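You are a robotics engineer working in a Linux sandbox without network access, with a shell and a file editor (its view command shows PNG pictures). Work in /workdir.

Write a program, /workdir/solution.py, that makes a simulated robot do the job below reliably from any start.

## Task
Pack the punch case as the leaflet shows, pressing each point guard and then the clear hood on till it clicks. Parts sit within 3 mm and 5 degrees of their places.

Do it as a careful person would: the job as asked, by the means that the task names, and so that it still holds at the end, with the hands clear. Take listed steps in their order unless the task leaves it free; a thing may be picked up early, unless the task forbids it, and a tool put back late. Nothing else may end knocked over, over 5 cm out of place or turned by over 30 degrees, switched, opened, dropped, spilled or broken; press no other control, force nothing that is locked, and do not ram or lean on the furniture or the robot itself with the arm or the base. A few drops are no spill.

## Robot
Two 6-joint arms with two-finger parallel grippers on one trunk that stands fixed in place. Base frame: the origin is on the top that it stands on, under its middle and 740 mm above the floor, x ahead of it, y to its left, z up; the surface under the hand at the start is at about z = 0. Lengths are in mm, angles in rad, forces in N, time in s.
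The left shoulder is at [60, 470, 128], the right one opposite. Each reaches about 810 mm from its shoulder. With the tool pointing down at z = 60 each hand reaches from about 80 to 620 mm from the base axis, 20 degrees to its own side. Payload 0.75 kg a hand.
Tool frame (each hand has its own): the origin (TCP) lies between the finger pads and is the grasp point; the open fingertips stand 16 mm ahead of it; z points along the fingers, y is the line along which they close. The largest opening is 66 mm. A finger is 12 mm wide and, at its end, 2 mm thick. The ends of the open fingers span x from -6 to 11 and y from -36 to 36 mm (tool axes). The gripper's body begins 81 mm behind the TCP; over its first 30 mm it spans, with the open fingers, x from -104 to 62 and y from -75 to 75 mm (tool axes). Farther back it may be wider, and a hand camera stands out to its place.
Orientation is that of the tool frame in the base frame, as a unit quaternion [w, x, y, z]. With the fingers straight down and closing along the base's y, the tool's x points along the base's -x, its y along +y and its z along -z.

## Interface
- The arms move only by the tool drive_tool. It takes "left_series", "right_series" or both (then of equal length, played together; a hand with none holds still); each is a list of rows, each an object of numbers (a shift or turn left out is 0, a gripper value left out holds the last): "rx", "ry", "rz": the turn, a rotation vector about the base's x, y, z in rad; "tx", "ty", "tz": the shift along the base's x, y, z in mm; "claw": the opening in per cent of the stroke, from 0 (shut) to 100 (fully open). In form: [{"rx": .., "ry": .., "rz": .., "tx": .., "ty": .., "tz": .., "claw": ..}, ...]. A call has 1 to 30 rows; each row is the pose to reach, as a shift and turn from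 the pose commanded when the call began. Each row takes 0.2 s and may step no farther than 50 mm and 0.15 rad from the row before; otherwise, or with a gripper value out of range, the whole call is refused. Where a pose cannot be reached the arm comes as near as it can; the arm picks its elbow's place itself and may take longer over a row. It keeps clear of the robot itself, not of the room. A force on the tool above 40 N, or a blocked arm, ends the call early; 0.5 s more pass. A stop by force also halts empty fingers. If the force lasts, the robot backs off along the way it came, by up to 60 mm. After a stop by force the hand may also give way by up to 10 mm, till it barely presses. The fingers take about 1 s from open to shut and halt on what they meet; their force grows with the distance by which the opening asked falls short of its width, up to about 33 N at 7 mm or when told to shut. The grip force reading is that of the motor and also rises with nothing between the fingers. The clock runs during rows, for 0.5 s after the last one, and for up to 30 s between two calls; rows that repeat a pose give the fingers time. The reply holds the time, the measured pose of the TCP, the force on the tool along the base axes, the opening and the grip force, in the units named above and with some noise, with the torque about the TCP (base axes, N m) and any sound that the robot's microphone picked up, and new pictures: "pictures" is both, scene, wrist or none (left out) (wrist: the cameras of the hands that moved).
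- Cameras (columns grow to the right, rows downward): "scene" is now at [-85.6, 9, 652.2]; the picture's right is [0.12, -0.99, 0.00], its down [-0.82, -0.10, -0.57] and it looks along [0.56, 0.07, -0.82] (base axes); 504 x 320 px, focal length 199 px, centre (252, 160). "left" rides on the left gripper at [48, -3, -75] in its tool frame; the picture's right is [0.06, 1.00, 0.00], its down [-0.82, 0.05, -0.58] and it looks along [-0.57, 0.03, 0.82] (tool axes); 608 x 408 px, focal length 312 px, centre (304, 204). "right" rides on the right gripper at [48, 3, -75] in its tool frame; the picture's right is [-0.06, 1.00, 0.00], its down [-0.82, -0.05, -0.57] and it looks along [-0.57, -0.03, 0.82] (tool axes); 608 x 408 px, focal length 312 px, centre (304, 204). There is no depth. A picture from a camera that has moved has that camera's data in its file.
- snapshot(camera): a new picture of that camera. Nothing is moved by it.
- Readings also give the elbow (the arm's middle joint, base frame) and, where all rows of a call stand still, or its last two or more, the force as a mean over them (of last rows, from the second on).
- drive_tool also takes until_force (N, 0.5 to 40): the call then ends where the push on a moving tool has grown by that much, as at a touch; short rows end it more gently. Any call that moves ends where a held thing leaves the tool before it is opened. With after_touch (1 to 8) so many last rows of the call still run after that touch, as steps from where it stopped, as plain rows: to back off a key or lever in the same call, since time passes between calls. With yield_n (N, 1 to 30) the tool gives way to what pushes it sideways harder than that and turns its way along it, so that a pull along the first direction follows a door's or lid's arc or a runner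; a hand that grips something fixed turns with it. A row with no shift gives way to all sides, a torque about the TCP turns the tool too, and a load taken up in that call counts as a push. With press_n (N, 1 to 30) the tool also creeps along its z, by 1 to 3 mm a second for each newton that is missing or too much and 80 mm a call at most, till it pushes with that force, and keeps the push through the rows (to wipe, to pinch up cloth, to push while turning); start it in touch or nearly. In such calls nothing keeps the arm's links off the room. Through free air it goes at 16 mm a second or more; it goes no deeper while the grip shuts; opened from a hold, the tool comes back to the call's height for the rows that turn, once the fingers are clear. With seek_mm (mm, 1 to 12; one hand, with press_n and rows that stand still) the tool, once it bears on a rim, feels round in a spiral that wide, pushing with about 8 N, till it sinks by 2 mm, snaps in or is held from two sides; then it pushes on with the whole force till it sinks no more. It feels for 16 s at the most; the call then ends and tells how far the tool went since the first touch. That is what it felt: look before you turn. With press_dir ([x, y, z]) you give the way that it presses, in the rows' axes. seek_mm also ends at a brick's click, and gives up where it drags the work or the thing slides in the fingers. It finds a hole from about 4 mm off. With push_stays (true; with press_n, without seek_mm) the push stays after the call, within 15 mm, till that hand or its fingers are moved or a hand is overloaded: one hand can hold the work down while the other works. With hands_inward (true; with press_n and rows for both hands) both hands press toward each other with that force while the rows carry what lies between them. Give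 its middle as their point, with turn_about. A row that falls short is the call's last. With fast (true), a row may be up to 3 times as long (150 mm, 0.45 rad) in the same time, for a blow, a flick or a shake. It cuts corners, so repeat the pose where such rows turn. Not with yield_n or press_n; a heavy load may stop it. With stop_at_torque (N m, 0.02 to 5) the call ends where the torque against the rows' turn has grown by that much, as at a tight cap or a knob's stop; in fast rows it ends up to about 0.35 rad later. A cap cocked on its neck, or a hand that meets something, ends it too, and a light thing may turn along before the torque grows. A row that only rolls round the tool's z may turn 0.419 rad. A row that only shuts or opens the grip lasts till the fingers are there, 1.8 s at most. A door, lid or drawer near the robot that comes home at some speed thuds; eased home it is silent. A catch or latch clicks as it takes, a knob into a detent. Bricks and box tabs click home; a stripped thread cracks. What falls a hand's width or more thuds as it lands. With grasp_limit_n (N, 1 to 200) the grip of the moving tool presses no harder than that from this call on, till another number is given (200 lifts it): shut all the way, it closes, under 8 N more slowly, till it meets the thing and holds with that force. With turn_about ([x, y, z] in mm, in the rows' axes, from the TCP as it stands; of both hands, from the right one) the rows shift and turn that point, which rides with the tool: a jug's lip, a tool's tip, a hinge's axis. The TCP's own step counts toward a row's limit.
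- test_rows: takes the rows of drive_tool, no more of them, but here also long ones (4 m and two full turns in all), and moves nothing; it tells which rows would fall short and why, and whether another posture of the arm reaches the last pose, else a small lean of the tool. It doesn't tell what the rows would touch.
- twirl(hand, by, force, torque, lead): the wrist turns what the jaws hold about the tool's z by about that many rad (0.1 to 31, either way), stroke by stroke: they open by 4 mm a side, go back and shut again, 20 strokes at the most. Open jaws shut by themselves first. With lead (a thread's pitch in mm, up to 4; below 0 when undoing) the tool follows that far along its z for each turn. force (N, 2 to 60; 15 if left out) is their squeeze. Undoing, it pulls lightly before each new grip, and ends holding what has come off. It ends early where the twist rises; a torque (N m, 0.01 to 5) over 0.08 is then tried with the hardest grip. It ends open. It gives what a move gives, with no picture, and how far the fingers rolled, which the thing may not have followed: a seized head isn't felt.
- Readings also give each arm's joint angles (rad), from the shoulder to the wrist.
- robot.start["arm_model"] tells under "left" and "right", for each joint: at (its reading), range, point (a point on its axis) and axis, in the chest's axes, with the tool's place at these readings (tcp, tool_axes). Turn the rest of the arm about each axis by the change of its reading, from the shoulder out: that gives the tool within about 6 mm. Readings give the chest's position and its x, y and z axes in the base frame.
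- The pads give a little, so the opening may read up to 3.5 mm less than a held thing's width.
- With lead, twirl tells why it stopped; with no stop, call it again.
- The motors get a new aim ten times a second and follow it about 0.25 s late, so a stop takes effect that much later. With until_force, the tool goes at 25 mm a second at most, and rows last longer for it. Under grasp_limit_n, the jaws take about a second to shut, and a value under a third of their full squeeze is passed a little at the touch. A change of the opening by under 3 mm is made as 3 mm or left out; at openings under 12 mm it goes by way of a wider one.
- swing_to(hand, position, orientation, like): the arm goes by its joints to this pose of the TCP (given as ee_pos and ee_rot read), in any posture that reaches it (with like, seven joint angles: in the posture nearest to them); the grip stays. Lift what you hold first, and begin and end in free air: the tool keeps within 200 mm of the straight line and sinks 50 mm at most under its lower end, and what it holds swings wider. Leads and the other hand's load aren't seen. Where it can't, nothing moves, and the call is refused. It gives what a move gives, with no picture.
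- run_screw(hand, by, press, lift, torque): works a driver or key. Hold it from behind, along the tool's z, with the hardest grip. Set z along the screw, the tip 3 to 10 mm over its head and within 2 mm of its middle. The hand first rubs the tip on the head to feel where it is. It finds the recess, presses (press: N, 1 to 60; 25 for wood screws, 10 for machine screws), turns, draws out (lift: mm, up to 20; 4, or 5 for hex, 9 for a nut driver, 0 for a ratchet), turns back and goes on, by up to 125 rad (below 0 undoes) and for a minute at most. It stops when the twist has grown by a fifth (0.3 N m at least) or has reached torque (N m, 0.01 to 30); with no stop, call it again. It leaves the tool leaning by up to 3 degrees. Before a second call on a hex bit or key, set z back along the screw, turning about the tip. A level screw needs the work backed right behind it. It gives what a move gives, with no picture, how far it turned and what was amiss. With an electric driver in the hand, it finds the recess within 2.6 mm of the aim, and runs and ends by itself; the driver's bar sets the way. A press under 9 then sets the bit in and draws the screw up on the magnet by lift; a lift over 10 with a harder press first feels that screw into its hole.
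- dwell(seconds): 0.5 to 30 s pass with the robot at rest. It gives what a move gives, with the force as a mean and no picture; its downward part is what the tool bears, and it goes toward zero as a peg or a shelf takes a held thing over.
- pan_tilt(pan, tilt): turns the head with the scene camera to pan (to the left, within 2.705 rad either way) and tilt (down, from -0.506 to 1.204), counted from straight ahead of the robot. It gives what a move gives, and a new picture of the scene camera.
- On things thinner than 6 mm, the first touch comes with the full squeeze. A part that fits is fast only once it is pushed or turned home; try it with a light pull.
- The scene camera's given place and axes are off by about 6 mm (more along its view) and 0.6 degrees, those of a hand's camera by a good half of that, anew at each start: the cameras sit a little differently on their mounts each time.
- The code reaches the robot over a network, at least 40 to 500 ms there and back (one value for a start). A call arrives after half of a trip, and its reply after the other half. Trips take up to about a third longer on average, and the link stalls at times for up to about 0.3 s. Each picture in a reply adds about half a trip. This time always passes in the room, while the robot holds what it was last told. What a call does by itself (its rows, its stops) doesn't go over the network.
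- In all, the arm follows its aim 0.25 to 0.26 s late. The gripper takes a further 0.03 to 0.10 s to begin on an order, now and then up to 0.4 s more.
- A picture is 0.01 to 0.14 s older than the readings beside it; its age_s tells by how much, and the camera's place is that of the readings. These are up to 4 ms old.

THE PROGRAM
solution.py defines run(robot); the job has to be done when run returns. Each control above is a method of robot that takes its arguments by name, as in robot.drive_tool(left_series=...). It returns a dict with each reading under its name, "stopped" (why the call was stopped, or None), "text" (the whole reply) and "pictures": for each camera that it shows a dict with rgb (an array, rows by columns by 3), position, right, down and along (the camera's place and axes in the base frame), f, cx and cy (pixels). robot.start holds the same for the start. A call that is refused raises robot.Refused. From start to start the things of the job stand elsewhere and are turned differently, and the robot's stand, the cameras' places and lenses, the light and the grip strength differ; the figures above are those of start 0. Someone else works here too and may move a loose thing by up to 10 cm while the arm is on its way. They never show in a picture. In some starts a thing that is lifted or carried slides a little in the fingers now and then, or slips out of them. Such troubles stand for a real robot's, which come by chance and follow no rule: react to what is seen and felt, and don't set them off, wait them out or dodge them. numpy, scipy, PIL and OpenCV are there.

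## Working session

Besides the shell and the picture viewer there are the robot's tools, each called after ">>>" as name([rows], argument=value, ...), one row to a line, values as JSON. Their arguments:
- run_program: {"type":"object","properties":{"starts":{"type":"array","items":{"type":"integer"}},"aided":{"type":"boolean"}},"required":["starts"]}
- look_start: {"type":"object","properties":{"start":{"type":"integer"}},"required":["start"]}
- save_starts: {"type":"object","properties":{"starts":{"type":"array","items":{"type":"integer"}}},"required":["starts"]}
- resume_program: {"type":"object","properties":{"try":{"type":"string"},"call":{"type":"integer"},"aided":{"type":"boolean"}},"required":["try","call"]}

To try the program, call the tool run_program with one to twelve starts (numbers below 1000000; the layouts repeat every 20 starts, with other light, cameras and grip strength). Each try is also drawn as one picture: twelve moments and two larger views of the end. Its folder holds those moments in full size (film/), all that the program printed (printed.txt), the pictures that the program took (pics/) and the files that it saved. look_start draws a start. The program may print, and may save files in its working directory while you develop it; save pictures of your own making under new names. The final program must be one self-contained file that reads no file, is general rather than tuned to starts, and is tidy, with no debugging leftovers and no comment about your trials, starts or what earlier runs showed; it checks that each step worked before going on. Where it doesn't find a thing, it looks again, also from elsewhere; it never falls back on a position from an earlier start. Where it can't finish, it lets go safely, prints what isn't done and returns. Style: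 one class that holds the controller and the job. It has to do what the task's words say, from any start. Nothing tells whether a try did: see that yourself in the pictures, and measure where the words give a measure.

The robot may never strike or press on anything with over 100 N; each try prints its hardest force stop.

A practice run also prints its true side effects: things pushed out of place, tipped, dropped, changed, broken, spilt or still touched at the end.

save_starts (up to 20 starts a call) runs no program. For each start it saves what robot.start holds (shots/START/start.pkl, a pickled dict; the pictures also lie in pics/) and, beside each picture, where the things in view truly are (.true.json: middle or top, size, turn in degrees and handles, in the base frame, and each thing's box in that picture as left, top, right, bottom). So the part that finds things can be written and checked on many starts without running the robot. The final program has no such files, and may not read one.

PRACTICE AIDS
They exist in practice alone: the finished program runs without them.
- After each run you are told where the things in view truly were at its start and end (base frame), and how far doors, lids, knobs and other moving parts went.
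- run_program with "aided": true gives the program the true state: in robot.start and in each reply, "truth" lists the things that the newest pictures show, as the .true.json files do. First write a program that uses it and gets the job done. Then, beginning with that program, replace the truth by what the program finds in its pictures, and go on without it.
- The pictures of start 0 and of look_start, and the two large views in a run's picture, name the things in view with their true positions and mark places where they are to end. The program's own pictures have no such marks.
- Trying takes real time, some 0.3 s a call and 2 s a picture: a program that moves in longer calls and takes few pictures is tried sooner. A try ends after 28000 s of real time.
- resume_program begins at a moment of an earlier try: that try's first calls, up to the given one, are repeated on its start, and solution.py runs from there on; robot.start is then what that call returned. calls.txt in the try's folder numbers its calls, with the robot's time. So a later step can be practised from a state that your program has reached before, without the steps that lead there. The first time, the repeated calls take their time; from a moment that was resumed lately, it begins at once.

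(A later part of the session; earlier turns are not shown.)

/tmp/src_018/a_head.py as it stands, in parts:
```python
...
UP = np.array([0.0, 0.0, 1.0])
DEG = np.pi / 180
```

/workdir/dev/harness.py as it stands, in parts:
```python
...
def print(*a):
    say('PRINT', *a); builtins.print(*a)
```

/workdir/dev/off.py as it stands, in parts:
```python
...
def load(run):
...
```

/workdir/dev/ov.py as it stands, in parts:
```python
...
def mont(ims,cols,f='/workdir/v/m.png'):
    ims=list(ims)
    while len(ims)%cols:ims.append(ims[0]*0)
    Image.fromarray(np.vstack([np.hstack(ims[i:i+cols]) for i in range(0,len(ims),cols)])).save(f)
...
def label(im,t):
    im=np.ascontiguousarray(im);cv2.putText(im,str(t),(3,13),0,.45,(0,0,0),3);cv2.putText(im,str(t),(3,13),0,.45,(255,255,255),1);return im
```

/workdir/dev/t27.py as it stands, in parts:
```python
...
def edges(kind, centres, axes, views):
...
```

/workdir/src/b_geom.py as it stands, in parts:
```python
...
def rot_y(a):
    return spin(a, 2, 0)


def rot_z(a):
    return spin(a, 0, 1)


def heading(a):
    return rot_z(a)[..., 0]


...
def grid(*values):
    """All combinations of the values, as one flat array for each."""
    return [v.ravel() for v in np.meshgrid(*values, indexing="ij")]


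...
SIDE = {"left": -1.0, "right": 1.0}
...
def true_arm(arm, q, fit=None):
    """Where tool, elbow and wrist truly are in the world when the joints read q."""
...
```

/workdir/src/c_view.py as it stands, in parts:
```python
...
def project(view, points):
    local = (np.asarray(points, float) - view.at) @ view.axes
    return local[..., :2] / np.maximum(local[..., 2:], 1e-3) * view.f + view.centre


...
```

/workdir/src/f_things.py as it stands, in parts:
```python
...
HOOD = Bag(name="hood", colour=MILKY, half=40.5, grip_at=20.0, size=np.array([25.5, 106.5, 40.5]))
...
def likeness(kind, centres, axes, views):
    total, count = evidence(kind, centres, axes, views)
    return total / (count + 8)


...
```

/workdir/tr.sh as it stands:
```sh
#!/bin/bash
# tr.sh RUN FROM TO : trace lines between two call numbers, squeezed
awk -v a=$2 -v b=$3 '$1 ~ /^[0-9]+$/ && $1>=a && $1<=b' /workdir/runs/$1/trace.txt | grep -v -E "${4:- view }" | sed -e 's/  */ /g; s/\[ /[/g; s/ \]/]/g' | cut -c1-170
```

```bash
cd /workdir; cat src/r_hood.py src/t_job.py src/z_run.py dev/harness.py dev/x_all.py dev/x_late2.py dev/x_hood.py
```

```text
    # ------------------------------------------------------------ standing the hood up

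    def upright_hood(self):
        """Finds the hood, and rolls it over till it stands on its open side."""
        for _ in range(7):
            hood = self.inspect_hood()
            if not hood.facing:
                hood.axes = hood.axes @ rot_y(0 if self.closed_on_top(hood) else np.pi)
                hood.facing = True
            if hood.axes[2, 2] > 0.9:
                return hood
            self.roll_hood(hood)
        raise Stuck("the hood cannot be stood up")

    def closed_on_top(self, hood):
        """Whether the hood's z points to its closed side: felt if it stands, else judged by eye."""
        if lies(hood):
            return self.judge_side(hood)
        top = hood.centre + HOOD.half * UP
        arm = self.touch(top, 8)
        closed = self.fingertip(arm)[2] > top[2] - 4
        self.rise(arm, 40)
        return closed == (hood.axes[2, 2] > 0)

    def judge_side(self, hood):
        return True

    def best_pinch(self, hood, spot, roll):
        """The lean and tip of the two hands that leave the most room to take the hood to a spot with this roll."""
        legs, solids = hood_way(hood, spot, roll), self.scenery(self.hood) + out_of_bounds(self.world)
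        rows, ends = np.vstack(legs)[::3], np.array([legs[0][0], legs[-1][-1]])
        balls, late = held_balls(HOOD, np.zeros(3), rot_z(-lengthwise(hood)) @ hood.axes), np.vstack(legs[1:])[::3]
        middles = late[:, None, :3] + balls[:, :3] @ back(rot_z(late[:, 3]) @ rot_y(late[:, 4]))
        room = min((gap_to(solid, middles) - balls[:, 3]).min() for solid in off_floor(solids)) + 12
        best = Bag(worth=-np.inf)
        for lean, middle in zip(*grid(np.array([32, 24, 45]) * DEG, np.array([0, -7, -14, -21, 7, 14]) * DEG)):
            tip_over, cost = middle - roll / 2, 3 * abs(middle) + 6 * abs(lean - 32 * DEG) - self.chance(())
            q = [np.vstack([joints_for(arm, *end_hold(arm.hand, some, lean, tip_over, out)) for some, out in
                            ((rows, 0), (ends, 0), (ends, 15), (ends + [0, 0, 55, 0, 0], 15))]) for arm in self.arms]
            least = min(room, 16, 120 * joint_room(np.array(q)).min())
            for arm, path in zip(self.arms, q):
                if least > max(3, best.worth + cost) and room > 11:
                    least = min(least, self.room(arm, path, self.balls(arm, SPREAD), solids).min())
            if least > max(3, best.worth + cost) and room > 11:
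                best = Bag(worth=least - cost, spot=spot, roll=roll, lean=lean, tip_over=tip_over)
        return best

    def plan_roll(self, hood):
        """The best way to roll the hood a quarter turn towards upright, or first to carry it where that can be done."""
        along = hood.axes[:, 2] @ rot_z(lengthwise(hood))[:, 0]
        plans = []
        for spot in ROLLING_SPOTS:
            onward = self.ease(hood, Bag(centre=spot + HOOD.half * UP, axes=np.eye(3))) > 10
            for roll in ([-np.sign(along) * np.pi / 2] if lies(hood) else [np.pi / 2, -np.pi / 2]) if onward else ():
                plans.append(self.best_pinch(hood, spot, roll))
                if norm((hood.centre - spot)[:2]) > 25:
                    plans.append(self.best_pinch(hood, spot, 0.0))
                    later = self.best_pinch(rolled_onto(hood, spot, 0), spot, roll)
                    plans[-1].worth = min(plans[-1].worth + 3, later.worth) - 4
        best = max(plans, key=lambda plan: plan.worth, default=None)
        if not best or best.worth == -np.inf:
            raise Stuck("no room to take the hood by its ends")
        return best

    def both(self, plan, rows, out, forces):
        """Takes both hands along rows of the hood's way, squeezing with these forces."""
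        aims, forces = [], np.interp(np.arange(len(rows) + 4), [0, len(rows)], forces)
        for arm in self.arms:
            path = joints_for(arm, *end_hold(arm.hand, rows, plan.lean, plan.tip_over, out))
            inward = SIDE[arm.hand] * rot_z(rows[:, 3])[..., 1]
            pushes = np.array([self.push(arm, q, LEADING_TIP, way) for q, way in zip(path, inward)])
            aims.append((arm, self.leads(arm, path)[0] + forces[:, None] * pushes[[0, *range(len(rows)), -1, -1, -1]]))
        if not self.drive(aims):
            raise Stuck(self.trouble)
        return [self.fingertip(arm, LEADING_TIP) for arm in self.arms]

    def roll_hood(self, hood):
        """Takes the hood by its ends, between the fingertips of both hands, and rolls it."""
        plan, views = self.plan_roll(hood), list(hood.views)

        def by_ends(arm, row, out, up):
            return [pose[0] for pose in end_hold(arm.hand, row[None] + [0, 0, up, 0, 0], plan.lean, plan.tip_over, out)]

        for arm in self.arms:
            self.hover(arm, *by_ends(arm, hood_way(hood, plan.spot, 0)[0][0], 15, 55), opening=SPREAD, pictures="wrist")
            views.append(self.view_from(arm))
        if not self.still_there(hood, views[-2:]):
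            raise Lost("the hood is not where it was")
        fit_pose(hood, views, rest_spread(hood), (2, 1.5), self.scenery(hood))
        legs = hood_way(hood, plan.spot, plan.roll)
        first, last = legs[0][0], legs[-1][-1] - [0, 0, 2.5, 0, 0]
        for arm in self.arms:
            self.slide(arm, *by_ends(arm, first, 12, 2))
            self.settle(arm, *by_ends(arm, first, 7, 0), LEADING_TIP, 1.5, 1.5, 1.5 * DEG)
        self.both(plan, np.array([first] * 6), np.linspace(6, 0, 6)[:, None], (0, 0))
        tips = self.both(plan, np.array([first] * 8), 0, (0, SQUEEZE))
        for leg in legs[:-1]:
            if abs(norm(tips[0] - tips[1]) - 2 * HOOD.size[1]) > 7:
                self.both(plan, leg[[0] * 6], np.linspace(0, 16, 6)[:, None], (SQUEEZE / 2, 0))
                raise Lost("the hood is not between the hands")
            tips = self.both(plan, leg, 0, (SQUEEZE, SQUEEZE))
        last[2] -= np.mean(tips, 0)[2] - legs[-1][0, 2]
        self.both(plan, np.linspace(legs[-1][0], last, 6), 0, (SQUEEZE, SQUEEZE))
        self.both(plan, np.array([last] * 6), 0, (SQUEEZE, 0))
        self.both(plan, np.array([last] * 8), np.linspace(1, 15, 8)[:, None], (0, 0))
        self.hood = rolled_onto(hood, plan.spot, plan.roll)
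        self.hood.facing = lies(self.hood)
        for arm in self.arms:
            arm.aim_known = False
            self.slide(arm, *by_ends(arm, last, 15, 55))

    # ------------------------------------------------------------ the job

    def next_part(self, kind):
        """The loose part of this kind that is best taken, looked at closely."""
        looked = []
        while True:
            parts = [part for part in self.loose if part.kind is kind]
            doubtful = [part for part in self.loose if kind in PUNCHES and part.kind in PUNCHES
                        and not any(part is other for other in looked)]
            if not parts and not doubtful:
                raise Lost(f"no {kind.name} is to be seen")
            part = (max(parts, key=lambda part: max(self.ease(part, part), -20) + 20 * part.support) if parts
                    else min(doubtful, key=lambda part: part.support))
            self.inspect(part)
            looked.append(part)
            if part.kind is kind:
                return part

    def make_room(self, thing, slot):
        """Moves the neighbour out of the way that keeps the hands from a thing."""
        near = [other for other in [self.hood, *self.loose] if other and other is not thing]
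        near.sort(key=lambda other: gap_to(solids_of(other)[0], thing.centre))
        other = next((other for other in near[:3] if self.plan(thing, slot, other)), near[0] if near else None)
        if other is None:
            raise Stuck(f"no way to take the {thing.kind.name}")
        if other is self.hood:
            self.upright_hood()
        else:
            self.inspect(other)
        here, moves = self.choices(other, other), []
        for place in self.resting_places(other):
            move = best_move(here, self.choices(other, place))
            if move and norm(place.centre - thing.centre) > 130:
                moves.append((move.worth + 0.2 * min(self.elbow_room(other, place), 120), move, place))
        if not moves:
            raise Stuck(f"no way to move the {other.kind.name} aside")
        _, move, place = max(moves, key=lambda row: row[0])
        self.take(other, move)
        self.set_down(move.arm, place)

    def elbow_room(self, thing, place):
        """How far the thing would be, at this place, from the case and the other loose parts."""
        solid = solids_of(new_thing(thing.kind, place.centre, place.axes))[0]
        return gap_to(solid, np.vstack([HOLES, *(part.centre for part in self.loose if part is not thing)])).min()

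    def check(self, index):
        """Looks at a slot from two sides and returns the thing in it."""
        slot, views = SLOTS[index], []
        for _ in range(4):
            self.look_round(self.packed.get(index) or new_thing(slot.kind, slot.centre, slot.axes), views)
            if len(views) > 1 and self.find_in(index, views):
                return self.packed[index]
        raise Lost(f"the {slot.kind.name} is not in its place")

    def fill(self, index):
        """Gets a slot's part into it, by way of other places where it can't go there at once."""
        slot, clicks = SLOTS[index], self.clicks
        for _ in range(6):
            if index in self.packed:
                break
            thing = self.upright_hood() if index == LAST else self.next_part(slot.kind)
            move = self.plan(thing, slot)
            if not move:
                self.make_room(thing, slot)
                continue
            self.take(thing, move)
            if move.to is not slot:
                self.set_down(move.arm, move.to)
                continue
            clicks = self.clicks
            self.insert(move.arm, slot)
            self.loose = [other for other in self.loose if other is not thing]
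            self.packed[index], self.hood = thing, None if index == LAST else self.hood
        for attempt in range(3):
            proud = (self.check(index).centre - slot.centre)[2]
            clicked = self.clicks > clicks or (attempt > 0 and proud < 0.2)
            if proud < 2 and (clicked or not slot.snaps):
                return self.done.add(index)
            if attempt < 2:
                self.press(self.packed[index], 31 if slot.snaps else 11)
        raise Stuck(f"the {slot.kind.name} does not go home")

    def come_clear(self, arm):
        """Backs a hand out of whatever it was doing, and puts down what it still holds."""
        if arm.held and arm.opening < 3:
            arm.held = None
        if not arm.held:
            self.grip(arm, arm.opening + GAPE)
        if self.room(arm, arm.q)[0] < 20:
            self.rise(arm, 45 + (SLOTS[LAST].free if arm.held and arm.held.kind is HOOD else 0))
        if arm.held:
            self.set_down(arm)

    def let_down(self, arm):
        """Lowers what the hand holds where it is, till something bears it, and lets go."""
        for _ in range(40):
            before = self.fingertip(arm)[2]
            self.lower(arm, 8)
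            if self.fingertip(arm)[2] > before - 4:
                break
        self.let_go(arm)

    def recover(self):
        """Frees both hands after a setback."""
        for arm in sorted(self.arms, key=lambda arm: bool(arm.held)):
            for step in (self.come_clear, self.come_clear, self.let_down):
                try:
                    step(arm) if arm.held or step == self.come_clear else None
                    break
                except self.troubles as trouble:
                    print(f"while freeing the {arm.hand} hand: {trouble}")

    def pack(self):
        """Fills the slots in the leaflet's order. After a setback it frees the hands and looks anew."""
        known = False
        while len(self.done) < len(SLOTS) and self.setbacks <= PATIENCE:
            try:
                if not self.world.origin.any():
                    self.find_world()
                if not known:
                    self.take_stock()
                known = True
                self.fill(min(set(range(len(SLOTS))) - self.done))
                self.setbacks = 0
            except self.troubles as trouble:
                print(f"setback: {trouble}")
                self.setbacks, known = self.setbacks + 1, False
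                self.recover()
        for arm in self.arms:
            try:
                self.park(arm)
            except self.troubles as trouble:
                print(f"the {arm.hand} arm stays where it is: {trouble}")
        missing = [slot.kind.name for index, slot in enumerate(SLOTS) if index not in self.done]
        print("not done: " + ", ".join(missing) if missing else "the case is packed")


def run(robot):
    Packer(robot).pack()

# ---- development harness
import sys, pickle, time, traceback, builtins
np.set_printoptions(precision=2, suppress=True, linewidth=170)
class Tap:
    def __init__(s, robot):
        start = robot.start if len(robot.start.get('pictures') or ()) == 3 else robot.drive_tool(left_series=[{'tx': 0}], right_series=[{'tx': 0}], pictures='both')
        s._r = robot; s.start = start; s.Refused = robot.Refused; s.log = [('start', {}, robot.start)]; s.n = 0
    def __getattr__(s, name):
        def call(**k):
            t = time.time(); r = getattr(s._r, name)(**k); s.n += 1
            e = {a: b for a, b in r.items() if a != 'pictures'}; e['_dt'] = time.time() - t
            if name == 'pan_tilt': e['pictures'] = r['pictures']
            s.log.append((name, {}, e))
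            if r.get('stopped'): say('STOPPED', r['stopped'])
            for l in r.get('text', '').split('\n'):
                if l and not l.startswith(('left', 'right', 'clock', 'chest', 'head', 'stop', 'picture', 'truth', 'hardest')): say('TEXT', l[:160])
            return r
        return call
LOG = open('trace.txt', 'w'); TAP = [None]
def say(*a):
    builtins.print(TAP[0].n if TAP[0] else 0, *a, file=LOG, flush=True)
def slim(v):
    d = dict(vars(v)); d.pop('rgb', None); d.pop('clear', None); d.pop('rings', None); d['hand'] = d.pop('arm').hand; return Bag(**d)
class Dev(Packer):
    def __init__(s, robot):
        TAP[0] = Tap(robot); s.shots = []; s.marks = []
        super().__init__(TAP[0])
    def view_from(s, arm):
        v = super().view_from(arm); v.raw = s.reply['pictures'][arm.hand]['rgb']; v.n = s.robot.n
        v.fit = arm.fit.copy(); v.truth = s.reply.get('truth'); d = slim(v); d.raw = cv2.imencode('.png', d.raw)[1]; del v.raw; s.shots.append(d)
        at, ax = true_camera(arm, arm.q)
        say('view', len(s.shots) - 1, arm.hand, v.located, v.agreement, 'off %.2f deg' % np.degrees(norm(turn_of(v.axes @ ax.T))), v.at - at)
        return v
    def dump(s):
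        arms = [Bag(**{k: x for k, x in vars(a).items() if k not in ('sights',)}) for a in s.arms]
        pickle.dump(Bag(log=s.robot.log, shots=s.shots, arms=arms, world=s.world, marks=s.marks), open('log.pkl', 'wb'))
def run(robot):
    p = Dev(robot); t = time.time(); c = time.process_time()
    try: experiment(p)
    except Exception: say(traceback.format_exc()); builtins.print(traceback.format_exc()[-150:])
    finally: p.dump(); say('real %.0f cpu %.0f' % (time.time() - t, time.process_time() - c))
def wrap(name, after=None):
    base = getattr(Packer, name)
    def f(s, *a, **k):
        r = base(s, *a, **k)
        if after: after(s, r, *a, **k)
        return r
    setattr(Dev, name, f)
def tilt(ax): return np.degrees(angle(ax[:, 2], UP))
def _hold(s, r, arm, views):
    poses, scores, c0, a0 = s.seen_hold; T = true_arm(arm, arm.q).axes; t = poses[scores.argmax()]
    say('hold n%d' % len(views), scores, 'd %s turn %s sup %.2f/%d' % (((t.centre - c0) @ T).round(1), np.degrees(turn_of(align(a0[:, 2], t.axes[:, 2])) @ T).round(1), t.support, t.sought), 'open', arm.opening)
    t = s.in_hand(arm); s.marks.append(('hold', [k for k, v in enumerate(s.shots) if any(v.n == w.n for w in views)], t.kind.name, t.centre.copy(), t.axes.copy()))
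wrap('see_hold', _hold)
def _settle(s, r, arm, tcp, axes, point=np.zeros(3), *a, **k):
    now = true_arm(arm, arm.q); say('settle %.2f' % r, tcp + axes @ point - now.tcp - now.axes @ point)
wrap('settle', _settle)
def _lower(s, r, arm, depth, **k):
    if not arm.held: return
    t = s.in_hand(arm); say('lower %.1f foot' % depth, t.centre - t.kind.half * t.axes[:, 2], 'tilt %.1f' % tilt(t.axes), 'F', s.reply[arm.hand + '_ft_force'])
wrap('lower', _lower)
wrap('inspect', lambda s, r, part: say('inspected', part.kind.name, part.centre, part.axes[:, 2], '%.2f' % part.support, *(s.facing_seen if part.kind in GUARDS else ())))
wrap('grip', lambda s, r, arm, o, **k: o is not None and say('grip', o, '->', arm.opening, s.reply[arm.hand + '_grasp_force']))
def say_move(s, m, part, goal, *w):
    say('MOVE', part.kind.name, m and '%s w%.0f lean %.0f wd %.0f %s' % (m.arm.hand, m.worth, np.degrees(np.arctan2(m.hold.axes[0, 2], -m.hold.axes[2, 2])), m.hold.width, 'direct' if m.to is goal else ('via', m.to.centre, m.to.axes[:, 2])))
wrap('plan', say_move)
def _sink(s, r, arm, place, heights):
    t = s.in_hand(arm); say('sunk', t.centre - place.centre, 'tilt %.1f' % tilt(t.axes), s.reply[arm.hand + '_ft_force'])
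wrap('sink', _sink)
def _in(s, r, index, views):
    t = s.found_in; say('IN', index, index in s.packed, t.centre - SLOTS[index].centre, 'tilt %.1f sup %.2f/%d' % (tilt(t.axes), t.support, t.sought))
wrap('find_in', _in)
def _stock(s, r):
    for t in [s.leaflet, s.hood] + s.loose: say('stock', t and (t.kind.name + ' %s %s %.2f' % (t.centre.round(), t.axes[:, 2].round(1), t.support)))
wrap('take_stock', _stock)
def _drive(s, r, aims, *a, **k):
    s.robot.log[-1][2]['_aims'] = [a.aim.copy() for a in s.arms]
    if sys._getframe(2).f_code.co_name == 'press':
        arm = aims[0][0]; now = true_arm(arm, arm.q); say('  tip', now.tcp + now.axes @ FINGERTIP, s.reply[arm.hand + '_ft_force'], 'lag', (1000 * (arm.aim - arm.q - droop(arm.hand, arm.q) - arm.sag)).round())
wrap('drive', _drive)

wrap('inspect_hood', lambda s, r: say('hood', r.centre, r.axes[:, 2], 'yaw %.1f sup %.2f' % (np.degrees(lengthwise(r)), r.support)))
wrap('closed_on_top', lambda s, r, h: say('closed', r))
wrap('plan_roll', lambda s, r, h: say('ROLL w%.0f' % r.worth, r.spot, np.degrees([r.roll, r.lean, r.tip_over])))
wrap('both', lambda s, r, plan, rows, out, f: say('both', f, rows[-1], *r, 'gap %.1f' % norm(r[0] - r[1]), s.reply['left_ft_force'], s.reply['right_ft_force']))
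wrap('touch', lambda s, r, point, d: say('touch', point, d, s.fingertip(r)))
def _fill(s, index):
    say('=== slot', index); Packer.fill(s, index)
Dev.fill = _fill
def _recover(s):
    say('SETBACK', traceback.format_exc().strip().split('\n')[-1], [f.name for f in traceback.extract_tb(sys.exc_info()[2]) if f.name not in ('f', '_fill')][1:]); Packer.recover(s)
Dev.recover = _recover
def print(*a):
    say('PRINT', *a); builtins.print(*a)
def experiment(p):
    p.pack()
_both = Dev.both
def both(s, plan, rows, out, f):
    if f[0] == f[1] > 0:
        step = 2 if not getattr(s, 'lifted', 0) else 8
        s.lifted = 1
        for k in range(0, len(rows) - 1, step):
            tips = _both(s, plan, rows[k:k + step + 1], out, f)
            s.note(s.robot.drive_tool(left_series=[{'tx': 0}] * 2, right_series=[{'tx': 0}] * 2, pictures='wrist'))
            for a in s.arms: s.view_from(a)
            if norm(tips[0] - tips[1]) < 200: break
        return tips
    return _both(s, plan, rows, out, f)
Dev.both = both
def experiment(p):
    p.packed = {k: new_thing(s.kind, s.centre, s.axes) for k, s in enumerate(SLOTS[:LAST])}; p.done = set(range(LAST))
    globals()['PATIENCE'] = 0
    p.pack()
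def experiment(p):
    p.find_world(); p.take_stock()
    for k in range(2):
        try: p.fill(LAST); break
        except p.troubles as t:
            p.recover(); p.take_stock()
    for a in p.arms: p.park(a)
```

```bash
cd /workdir; cat dev/t65.py; echo ----; cat dev/t34.py; echo ----; sed -n 1,30p dev/t62.py; echo ---; cat dev/off.py; python3 dev/t65.py; ls -la v/m.png
```

```text
from t62 import *
ims=[]; seen=set()
for s in sets():
    k=s.run.split('start')[1]
    if abs(s.axes[2,2])>.5 or k in seen: continue
    seen.add(k); u=s.axes[:,2]*[1,1,0]
    vs=[v for v in s.views if visible(v,s.centre+HOOD.edges[0]@s.axes.T).mean()>.8]
    for sg in (1,-1):
        v=max(vs,key=lambda v:sg*unit(v.at-s.centre)@u); im,o=crop(v,s.centre,105,1.5)
        ims.append(label(im,'%s z.%.2f'%(k,unit(v.at-s.centre)@u)))
mont(ims,4)
----
from t21 import *
def steps(c,A,views):
    up=A[:,0]*np.sign(A[2,0]); out={-1:[],1:[]}
    for k,v in enumerate(views):
        eye=(v.at-c)@A
        for way in (-1,1):
          for end in (-1,1):
            corner=c+way*40.5*A[:,2]+end*106.5*A[:,1]; d=unit(v.at-corner)
            a,b=way*d@A[:,2],end*d@A[:,1]
            if min(a,b)<.15: continue
            h,o=grid(np.arange(-18,19,3.),(5.,7,9,11)); across=unit(cross(UP,d)); across*=np.sign(-end*across@A[:,1])
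            P=np.array([corner+h[:,None]*up+s*o[:,None]*across*.8 for s in (1,-1)])
            F=on_level(v,project(v,P),14); loc=(F-c)@A; g=ground(on_level(v,project(v,P),8))
            ok=(visible(v,P,FIXTURES[2:])&(np.abs(loc[...,1])<103)&(np.abs(loc[...,2])<37)).all(0)&(g[0]==g[1])
            if ok.sum()<6: continue
            rgb=balanced(v,project(v,P[:,ok])).mean(-1); r=np.log(rgb[0]/rgb[1])
            out[way].append('%d:%.0f(%d,%.0f°)'%(k,100*np.median(r),ok.sum(),np.degrees(np.arctan2(a,b))))
    return out
for run in ('010_start9','014_start9','011_start11','014_start11','011_start14','010_start15','014_start15'):
    R=load(run)
    if run[:3]=='014': m=[m for m in R.marks if m[0]=='hoodside'][0]; c,A=m[3],m[4]
    else: h=world_of(run)[0].hood; c,A=h.centre,h.axes
    o=steps(c*[1,1,0]+37.5*UP,A,R.shots[:20]); print(run,'front',*o[-1],'| back',*o[1])
----
from ov import *
def sets(part=0,of=1):
    for s in pickle.load(open('/tmp/hoods.pkl','rb'))[part::of]:
        for v in s.views:
            v.raw=cv2.imdecode(v.raw,1); v.rgb=cv2.GaussianBlur(v.raw.astype(np.float32)/255,(0,0),.7); v.clear=np.unpackbits(v.clear).reshape(408,608)*np.uint8(255); v.rings=ring_mask(v)
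        yield s
        s.views=None
if __name__=='__main__':
  for s in sets(int(sys.argv[1]),2):
    t0=time.time(); lf=find_leaflet(s.views); B=FIXTURES+robot_stand(s.world)+solids_of(lf); h=find_hood(s.views,lf,B)
    t=fit_pose(new_thing(HOOD,s.centre,s.axes),s.views,spread_of([.3,.3,2],[3,3,.5]),(3,2,1.5),B)
    print(s.run,s.n,'L' if lies(t) else 'S',h and ('%s %.1f sup %.2f'%((h.centre-s.centre).round(1),np.degrees(lengthwise(h)-lengthwise(t)),h.support)),'| true %s %.2f'%((t.centre-s.centre).round(1),t.support),'%.0fs'%(time.time()-t0),flush=True)
---
import sys,glob,pickle,time
import numpy as np
from PIL import Image
np.set_printoptions(precision=2,suppress=True,linewidth=170)
for f in sorted(glob.glob('/workdir/src/[a-l]_*.py')): exec(compile(open(f).read(),f,'exec'))
exec(compile(''.join(open(f).read() for f in sorted(glob.glob('/workdir/src/[m-y]_*.py'))),'cls','exec'))
def load(run):
    d=sorted(glob.glob(f'/workdir/runs/{run}'))[-1];R=pickle.load(open(d+'/log.pkl','rb'));R.dir=d
    for v in R.shots:
        if v.raw.ndim<3: v.raw=cv2.imdecode(v.raw,1)
        if not hasattr(v,'screens'): v.screens=[]
        v.arm=R.arms[HANDS.index(v.hand)];v.rgb=cv2.GaussianBlur(v.raw.astype(np.float32)/255,(0,0),.7);v.clear=finger_mask(v.arm,v.opening);v.rings=ring_mask(v)
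    for a in R.arms:
        if not hasattr(a,'gain'):a.gain=(BOARD_COLOUR/np.median([c for c in (board_colour(v) for v in R.shots if v.arm is a) if c is not None],0)).astype(np.float32)
    return R
RUNS=[r.split('/')[-1] for r in sorted(glob.glob('/workdir/runs/01[01]_*'))]
-rw-r--r-- 1 agent agent 1000941 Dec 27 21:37 v/m.png
```

View /workdir/v/m.png

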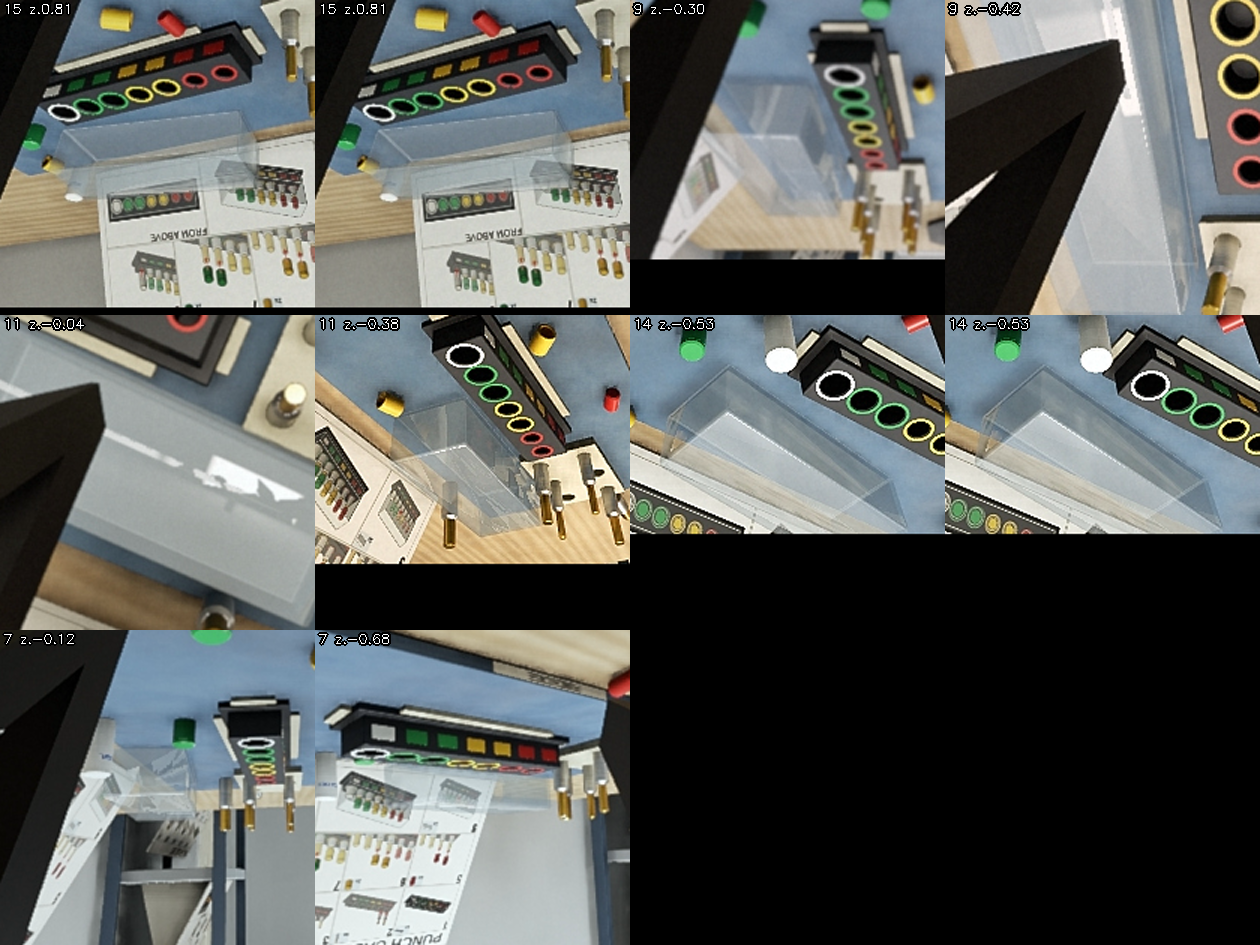

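```bash
cd /workdir; ls runs | tail -8; ./tr.sh 023_start14 0 200 | cut -c1-200 | tail -50; cat dev/t49.py; grep -i hood truth.txt | head -24 | cut -c1-200
```

```text
019_start1
019_start12
019_start15
019_start9
020_start14
021_start14
022_start14
023_start14
28 IN 13 False [1.73 -0.67 4.41] tilt 0.9 sup 0.30/725
28 stock leaflet [266. 19. 136.] [0.5 -0. 0.9] 0.85
28 stock hood [108. -46. 37.] [1. -0.2 -0.] 0.94
28 === slot 13
33 hood [107.65 -44.43 37.27] [0.99 -0.17 -0.] yaw -9.5 sup 0.83
33 closed True
33 ROLL w11 [-85. 0. 12.] [0. 32. 7.]
39 settle 0.42 [-0.35 -0.06 -0.02]
41 settle 0.53 [0.43 -0.67 0.08]
42 both (0, 0) [107.54 -45.17 36.81 -0.17 0.] [126.03 60. 40.83] [90.72 -151.47 40.] gap 214.4 [0.3, 0.5, 0.5] [-4.4, -3.3, -0.5]
43 both (0, 18.0) [107.54 -45.17 36.81 -0.17 0.] [123.77 60.45 38.79] [90.53 -150.68 39.57] gap 213.7 [10.8, 13.5, 0.4] [-2.4, -20.1, -0.2]
44 both (18.0, 18.0) [107.54 -45.17 47.78 -0.17 0.] [124.39 60. 43.52] [89.52 -150.64 47.65] gap 213.5 [4.8, 18.0, -3.1] [0.1, -18.2, -3.1]
46 both (18.0, 18.0) [107.54 -45.17 58.75 -0.17 0.] [125.16 59.89 52.26] [89.95 -150.57 59.27] gap 213.5 [18.8, 9.6, -2.0] [-4.5, -18.0, -1.4]
48 both (18.0, 18.0) [107.54 -45.17 69.72 -0.17 0.] [124.66 60.34 60.68] [91.75 -150.27 68.92] gap 213.3 [8.2, 15.1, -5.3] [2.8, -14.5, -1.2]
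50 both (18.0, 18.0) [107.54 -45.17 80.69 -0.17 0.] [123.13 60.12 71.42] [92.26 -150.51 81.01] gap 213.1 [-1.6, 22.4, -7.1] [-0.8, -17.1, -2.0]
52 both (18.0, 18.0) [107.54 -45.17 91.66 -0.17 0.] [124.16 60.17 81.54] [92.6 -150.02 94.5] gap 212.9 [4.2, 19.6, -5.8] [0.3, -16.2, -0.9]
54 both (18.0, 18.0) [107.54 -45.17 102.63 -0.17 0.] [124.09 60.22 91.94] [92.11 -149.97 104.35] gap 213.0 [10.5, 12.9, -4.3] [-1.5, -20.5, -2.0]
56 both (18.0, 18.0) [107.54 -45.17 113.6 -0.17 0.] [123.87 59.92 104.78] [91.89 -150.22 115.73] gap 212.8 [-2.9, 20.4, -8.9] [-2.0, -17.7, -1.5]
58 both (18.0, 18.0) [107.54 -45.17 124.57 -0.17 0.] [125.67 60.01 117.82] [92.14 -149.89 125.55] gap 212.7 [6.1, 18.2, -3.4] [-0.8, -18.4, -2.2]
60 both (18.0, 18.0) [107.54 -45.17 135.54 -0.17 0.] [125.38 60.36 125.43] [90.52 -149.17 138.83] gap 212.8 [7.5, 15.6, -6.4] [-5.3, -20.5, -3.4]
62 both (18.0, 18.0) [107.54 -45.17 146.51 -0.17 0.] [124.36 60.34 135.07] [90.62 -149.4 149.98] gap 213.0 [11.6, 11.9, -2.9] [-4.6, -19.6, -2.0]
64 both (18.0, 18.0) [107.54 -45.17 152. -0.17 0.] [126.88 59.74 143.38] [91.42 -149.71 153.95] gap 212.7 [3.6, 21.4, -6.6] [1.0, -15.7, 0.9]
66 both (18.0, 18.0) [56.2 -33.12 152. -0.12 0.] [72.11 72.51 144.87] [45.86 -138.6 155.77] gap 213.0 [4.3, 17.3, -5.0] [1.6, -16.3, -0.4]
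68 both (18.0, 18.0) [4.85 -21.08 152. -0.08 0.] [17.15 85.3 147.74] [0.65 -126.45 157.4] gap 212.6 [6.6, 14.4, -2.6] [5.5, -14.0, 3.3]
70 both (18.0, 18.0) [-46.49 -9.03 152. -0.03 0.] [-38.31 96.69 152.29] [-45.56 -115.94 155.13] gap 212.8 [4.2, 15.1, -1.5] [4.7, -17.2, -0.1]
72 both (18.0, 18.0) [-85. 0. 152. 0. 0.] [-78. 106.53 150.55] [-81.22 -106.05 156.43] gap 212.7 [9.8, 11.6, 2.4] [3.9, -18.4, 2.1]
74 both (18.0, 18.0) [-85. 0. 108.57 0. 0.] [-85.78 94.25 119.41] [-86.76 -95.45 121.3] gap 189.7 [1.4, -1.4, -2.9] [1.2, 1.5, -1.9]
76 both (9.0, 0) [-85. 0. 76. 0. 0.] [-86.44 121.86 76.15] [-85.3 -122.36 78.] gap 244.2 [-0.9, -0.3, -3.2] [-0.1, -0.2, -1.6]
76 PRINT setback: the hood is not between the hands
76 SETBACK <run_path>.Lost: the hood is not between the hands ['fill', 'upright_hood', 'roll_hood']
77 grip 34.6 -> 34.6 0.0
78 grip 34.6 -> 34.6 0.0
80 PRINT not done: hood
80 real 164 cpu 34
from t21 import *
import re
p,R=world_of('011_start14')
p.loose=[]; p.packed={k:new_thing(s.kind,s.centre,s.axes) for k,s in enumerate(SLOTS[:LAST])}
p.leaflet.centre[1]=0
for a in p.arms: a.fit=np.zeros(18)
p.world.axes=np.eye(3)
T={5:(290,10,412,34,94),6:(190,-40,323,178,93),7:(290,10,423,128,-98),9:(190,10,279,88,-92),11:(290,10,377,117,-91),14:(290,10,395,-46,-99),15:(340,10,462,-49,80),17:(290,-40,414,36,94),19:(340,-40,476,2,-91)}
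for k,(fx,fy,x,y,yaw) in T.items():
  for flip in (0,1):
    p.world.origin=np.array([fx,fy,0.]); p.hood=h=new_thing(HOOD,[x-fx,y-fy,37.5],rot_z((yaw-90*np.sign(yaw))*DEG)@rot_y(np.pi/2*np.sign(yaw)*(1-2*flip)))
    out=''; t=time.time()
    for n in range(5):
        if p.hood.axes[2,2]>.9: break
        try: r=p.plan_roll(p.hood)
        except Stuck as e: out+=str(e); break
        out+=' | w%.0f %s roll %.0f L%.0f tip%.0f'%(r.worth,r.spot[:2].astype(int),*np.degrees([r.roll,r.lean,r.tip_over])); p.hood=rolled_onto(p.hood,r.spot,r.roll)
    print(k,flip,out,'%.0fs'%(time.time()-t),flush=True)
for fx,fy in ((190,10),(190,-40),(290,10),(340,10)):
    p.world.origin=np.array([fx,fy,0.]); p.hood=new_thing(HOOD,[-85 if fx>200 else 82,0,52.5],rot_y(np.pi)); out=''
    for n in range(5):
        if p.hood.axes[2,2]>.9: break
        try: r=p.plan_roll(p.hood)
        except Stuck as e: out+=str(e); break
        out+=' | w%.0f %s roll %.0f L%.0f tip%.0f'%(r.worth,r.spot[:2].astype(int),*np.degrees([r.roll,r.lean,r.tip_over])); p.hood=rolled_onto(p.hood,r.spot,r.roll)
    print('down',fx,fy,out)
   clear case hood        [395.0, 10.0, 53.0] [213.0, 51.0, 81.0] yaw -90.0 tilt 0 [12.0, 93.0] 
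   clear case hood        [295.0, 10.0, 53.0] [213.0, 51.0, 81.0] yaw -90.0 tilt 0 [12.0, 93.0] 
   clear case hood        [395.0, 10.0, 53.0] [213.0, 51.0, 81.0] yaw -90.0 tilt 0 [12.0, 93.0] 
   clear case hood        [395.0, 60.0, 53.0] [213.0, 51.0, 81.0] yaw -90.0 tilt 0 [12.0, 93.0] 
   clear case hood        [295.0, 10.0, 53.0] [213.0, 51.0, 81.0] yaw -90.0 tilt 0 [12.0, 93.0] 
   clear case hood        [412.0, 34.0, 38.0] [213.0, 51.0, 81.0] yaw 94.0 tilt 90 [12.0, 63.0] 
   clear case hood        [323.0, 178.0, 38.0] [213.0, 51.0, 81.0] yaw 93.0 tilt 90 [12.0, 63.0] 
   clear case hood        [423.0, 128.0, 38.0] [213.0, 51.0, 81.0] yaw -98.0 tilt 90 [12.0, 63.0] 
   clear case hood        [395.0, 10.0, 53.0] [213.0, 51.0, 81.0] yaw -90.0 tilt 0 [12.0, 93.0] 
   clear case hood        [279.0, 88.0, 38.0] [213.0, 51.0, 81.0] yaw -92.0 tilt 90 [12.0, 63.0] 
   clear case hood        [395.0, -40.0, 53.0] [213.0, 51.0, 81.0] yaw -90.0 tilt 0 [12.0, 93.0] 
   clear case hood        [377.0, 117.0, 38.0] [213.0, 51.0, 81.0] yaw -91.0 tilt 90 [12.0, 63.0] 
   clear case hood        [295.0, -40.0, 53.0] [213.0, 51.0, 81.0] yaw -90.0 tilt 0 [12.0, 93.0] 
   clear case hood        [295.0, 10.0, 53.0] [213.0, 51.0, 81.0] yaw -90.0 tilt 0 [12.0, 93.0] 
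   clear case hood        [395.0, -46.0, 38.0] [213.0, 51.0, 81.0] yaw -99.0 tilt 90 [12.0, 63.0] 
   clear case hood        [462.0, -49.0, 38.0] [213.0, 51.0, 81.0] yaw 80.0 tilt 90 [12.0, 63.0] 
   clear case hood        [395.0, -40.0, 53.0] [213.0, 51.0, 81.0] yaw -90.0 tilt 0 [12.0, 93.0] 
   clear case hood        [414.0, 36.0, 38.0] [213.0, 51.0, 81.0] yaw 94.0 tilt 90 [12.0, 63.0] 
   clear case hood        [395.0, 10.0, 53.0] [213.0, 51.0, 81.0] yaw -90.0 tilt 0 [12.0, 93.0] 
   clear case hood        [476.0, 2.0, 38.0] [213.0, 51.0, 81.0] yaw -91.0 tilt 90 [12.0, 63.0] 
```

```bash
cd /workdir; cat > dev/t66.py <<'E'
from ov import *
R=load('023_start14')
c0=np.array([107.54,-45.17,36.81]); yaw=-0.17
for n in (45,47,49,51):
    vs=[v for v in R.shots if v.n==n]
    if not vs: continue
    tilts=np.arange(-50,51,5)
    out=[]
    for t in tilts:
        ax=rot_z(yaw)@rot_y((90+t)*DEG)
        dx,dz=grid(np.arange(-6,6.1,1.5),[0,1.5,-1.5])
        c=c0*[1,1,0]+dx[:,None]*heading(yaw)+((12+np.abs(ax[2])@HOOD.size)+dz)[:,None]*UP
        out.append(likeness(HOOD,c,np.array([ax]*len(c)),vs).max())
    print(n,len(vs),' '.join('%d:%.0f'%(t,100*o) for t,o in zip(tilts,out)))
ims=[label(v.raw.copy(),'%d %s'%(v.n,v.hand)) for v in R.shots if v.n in (47,49)]
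mont(ims,2)
E
python3 dev/t66.py
```

```text
45 2 -50:15 -45:22 -40:8 -35:12 -30:16 -25:11 -20:8 -15:4 -10:6 -5:6 0:18 5:8 10:7 15:7 20:7 25:8 30:10 35:16 40:19 45:19 50:12
47 2 -50:20 -45:22 -40:11 -35:10 -30:6 -25:4 -20:5 -15:7 -10:8 -5:9 0:20 5:16 10:13 15:10 20:8 25:10 30:9 35:11 40:12 45:17 50:30
49 2 -50:9 -45:14 -40:10 -35:9 -30:10 -25:9 -20:9 -15:12 -10:16 -5:19 0:18 5:19 10:18 15:18 20:18 25:14 30:10 35:8 40:13 45:17 50:19
51 2 -50:14 -45:17 -40:10 -35:10 -30:12 -25:12 -20:13 -15:16 -10:16 -5:16 0:9 5:9 10:10 15:10 20:9 25:9 30:10 35:8 40:13 45:15 50:12
```

View /workdir/v/m.png

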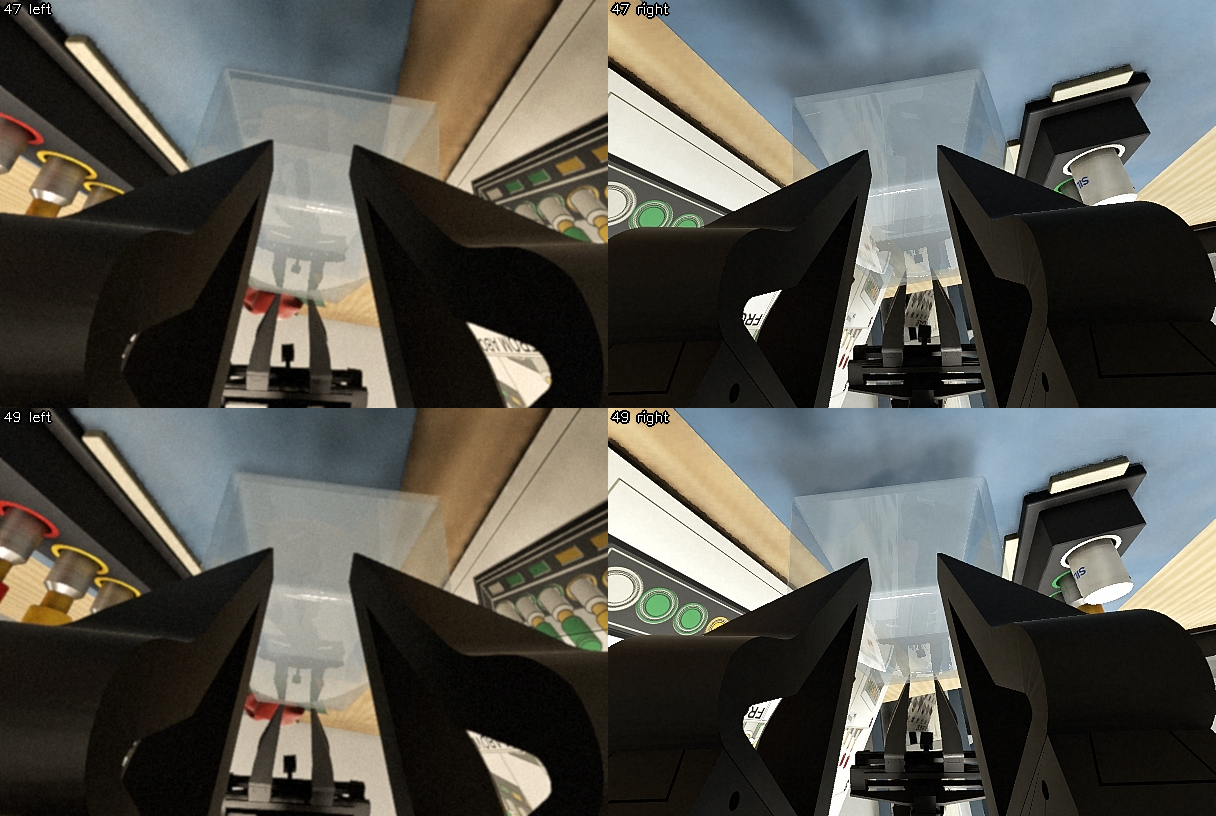

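```bash
cd /workdir; cat > dev/t67.py <<'E'
from ov import *
R=load(sys.argv[1]); ns=eval(sys.argv[2])
ims=[label(cv2.resize(v.raw[20:330,100:508],None,fx=.77,fy=.77,interpolation=cv2.INTER_AREA),'%d %s'%(v.n,v.hand)) for v in R.shots if v.n in ns]
mont(ims,4)
E
python3 dev/t67.py 023_start14 "(45,51,55,59,63,65,67,69,71,73)"
```

```text
(no output)
```

View /workdir/v/m.png

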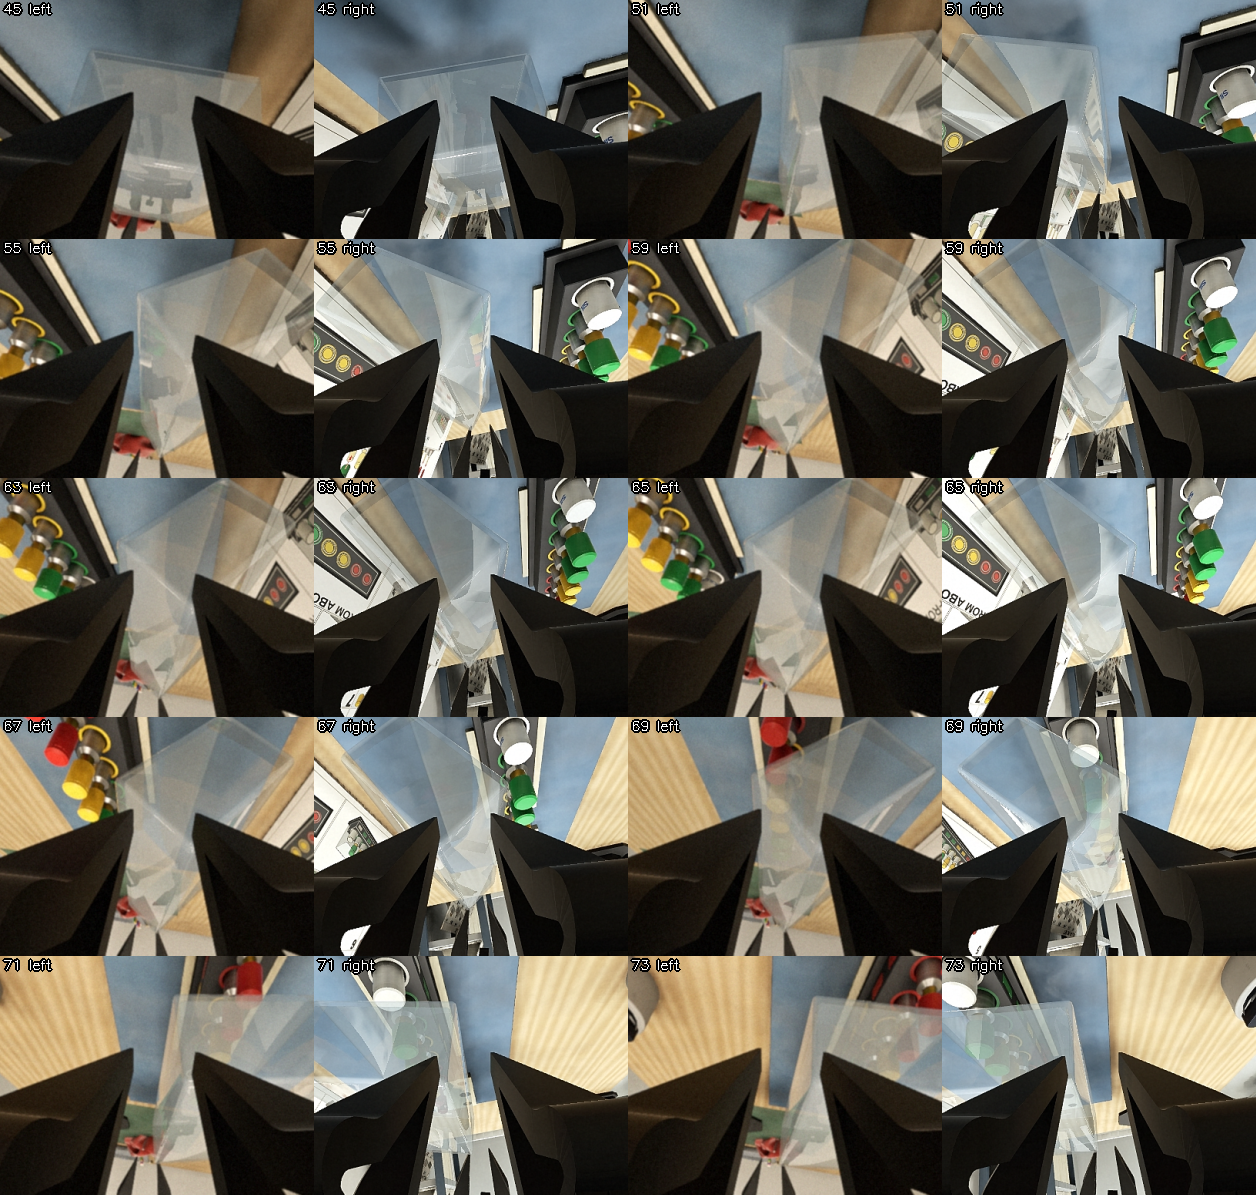

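```bash
cd /workdir; cat > dev/t68.py <<'E'
from ov import *
import re
R=load('023_start14')
yaw=-0.17
ims=[]
for v in R.shots:
    if v.n not in (45,47,49,51,55,59,65): continue
    a=true_arm(v.arm,v.q,v.fit); tip=a.tcp+a.axes@np.array([-3,0,15.5])
    L=rot_z(yaw); s=SIDE[v.hand]
    best=(-1,)
    for t in np.arange(-90,90,4):
        ax=L@rot_y((90+t)*DEG)
        dx,dz=grid(np.arange(-30,30.1,1.5),np.arange(-36,8,1.5))
        c=tip+s*106.5*L[:,1]+dx[:,None]*L[:,0]+dz[:,None]*UP
        sc=likeness(HOOD,c,np.array([ax]*len(c)),[v]); k=sc.argmax()
        if sc[k]>best[0]: best=(sc[k],t,dx[k],dz[k],c[k],ax)
    f=[((tip+w*12*a.axes[:,1]-best[4])@best[5])[[0,2]].round(1) for w in (-1,1)]
    print(v.n,v.hand,'%.2f tilt %d dx %.1f dz %.1f'%best[:4],'fingers in hood (x,z)',*f,'tipz %.1f'%tip[2])
    im=v.raw.copy()
    for p in project(v,best[4]+HOOD.edges[0]@best[5].T): cv2.circle(im,tuple(np.int32(p)),1,(255,0,0),-1)
    ims.append(label(cv2.resize(im[20:330,100:508],None,fx=.77,fy=.77,interpolation=cv2.INTER_AREA),'%d %s'%(v.n,v.hand)))
mont(ims,4)
E
python3 dev/t68.py
```

```text
45 left 0.50 tilt 54 dx 6.0 dz 0.0 fingers in hood (x,z) [ 13.6 -11.8] [-3.8  4.7] tipz 43.9
45 right 0.37 tilt 50 dx 4.5 dz 7.5 fingers in hood (x,z) [ 0.1 11.7] [16.4 -5.9] tipz 47.8
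47 left 0.53 tilt 58 dx 0.0 dz 3.0 fingers in hood (x,z) [10.8 -5.1] [-7.6 10.2] tipz 52.6
47 right 0.37 tilt -74 dx 10.5 dz 7.5 fingers in hood (x,z) [ 3.8 -8.2] [-19.9 -12. ] tipz 59.6
49 left 0.51 tilt 50 dx 7.5 dz 6.0 fingers in hood (x,z) [17.6 -9.2] [1.6 8.7] tipz 61.3
49 right 0.31 tilt 54 dx 1.5 dz -6.0 fingers in hood (x,z) [-11.1   2.4] [  6.5 -13.9] tipz 69.2
51 left 0.51 tilt 50 dx 7.5 dz 6.0 fingers in hood (x,z) [17.6 -9.2] [1.7 8.8] tipz 72.0
51 right 0.30 tilt -30 dx -25.5 dz -1.5 fingers in hood (x,z) [18.7 32.4] [ 4.2 13.3] tipz 81.4
55 left 0.48 tilt 62 dx -3.0 dz 7.5 fingers in hood (x,z) [10.5  0.9] [-8.8 15.2] tipz 92.2
55 right 0.29 tilt 50 dx 3.0 dz -10.5 fingers in hood (x,z) [-12.6  -1.2] [  3.7 -18.7] tipz 104.6
59 left 0.51 tilt 66 dx -7.5 dz 4.5 fingers in hood (x,z) [5.2 0.8] [-15.2  13.5] tipz 117.7
59 right 0.27 tilt 70 dx -13.5 dz -15.0 fingers in hood (x,z) [-28.5  -4. ] [ -7.1 -14.9] tipz 125.7
65 left 0.48 tilt 58 dx -1.5 dz 6.0 fingers in hood (x,z) [11.1 -1.9] [-7.3 13.6] tipz 143.8
65 right 0.26 tilt 22 dx -19.5 dz -30.0 fingers in hood (x,z) [-38.2  18.4] [-32.   -4.7] tipz 154.0
```

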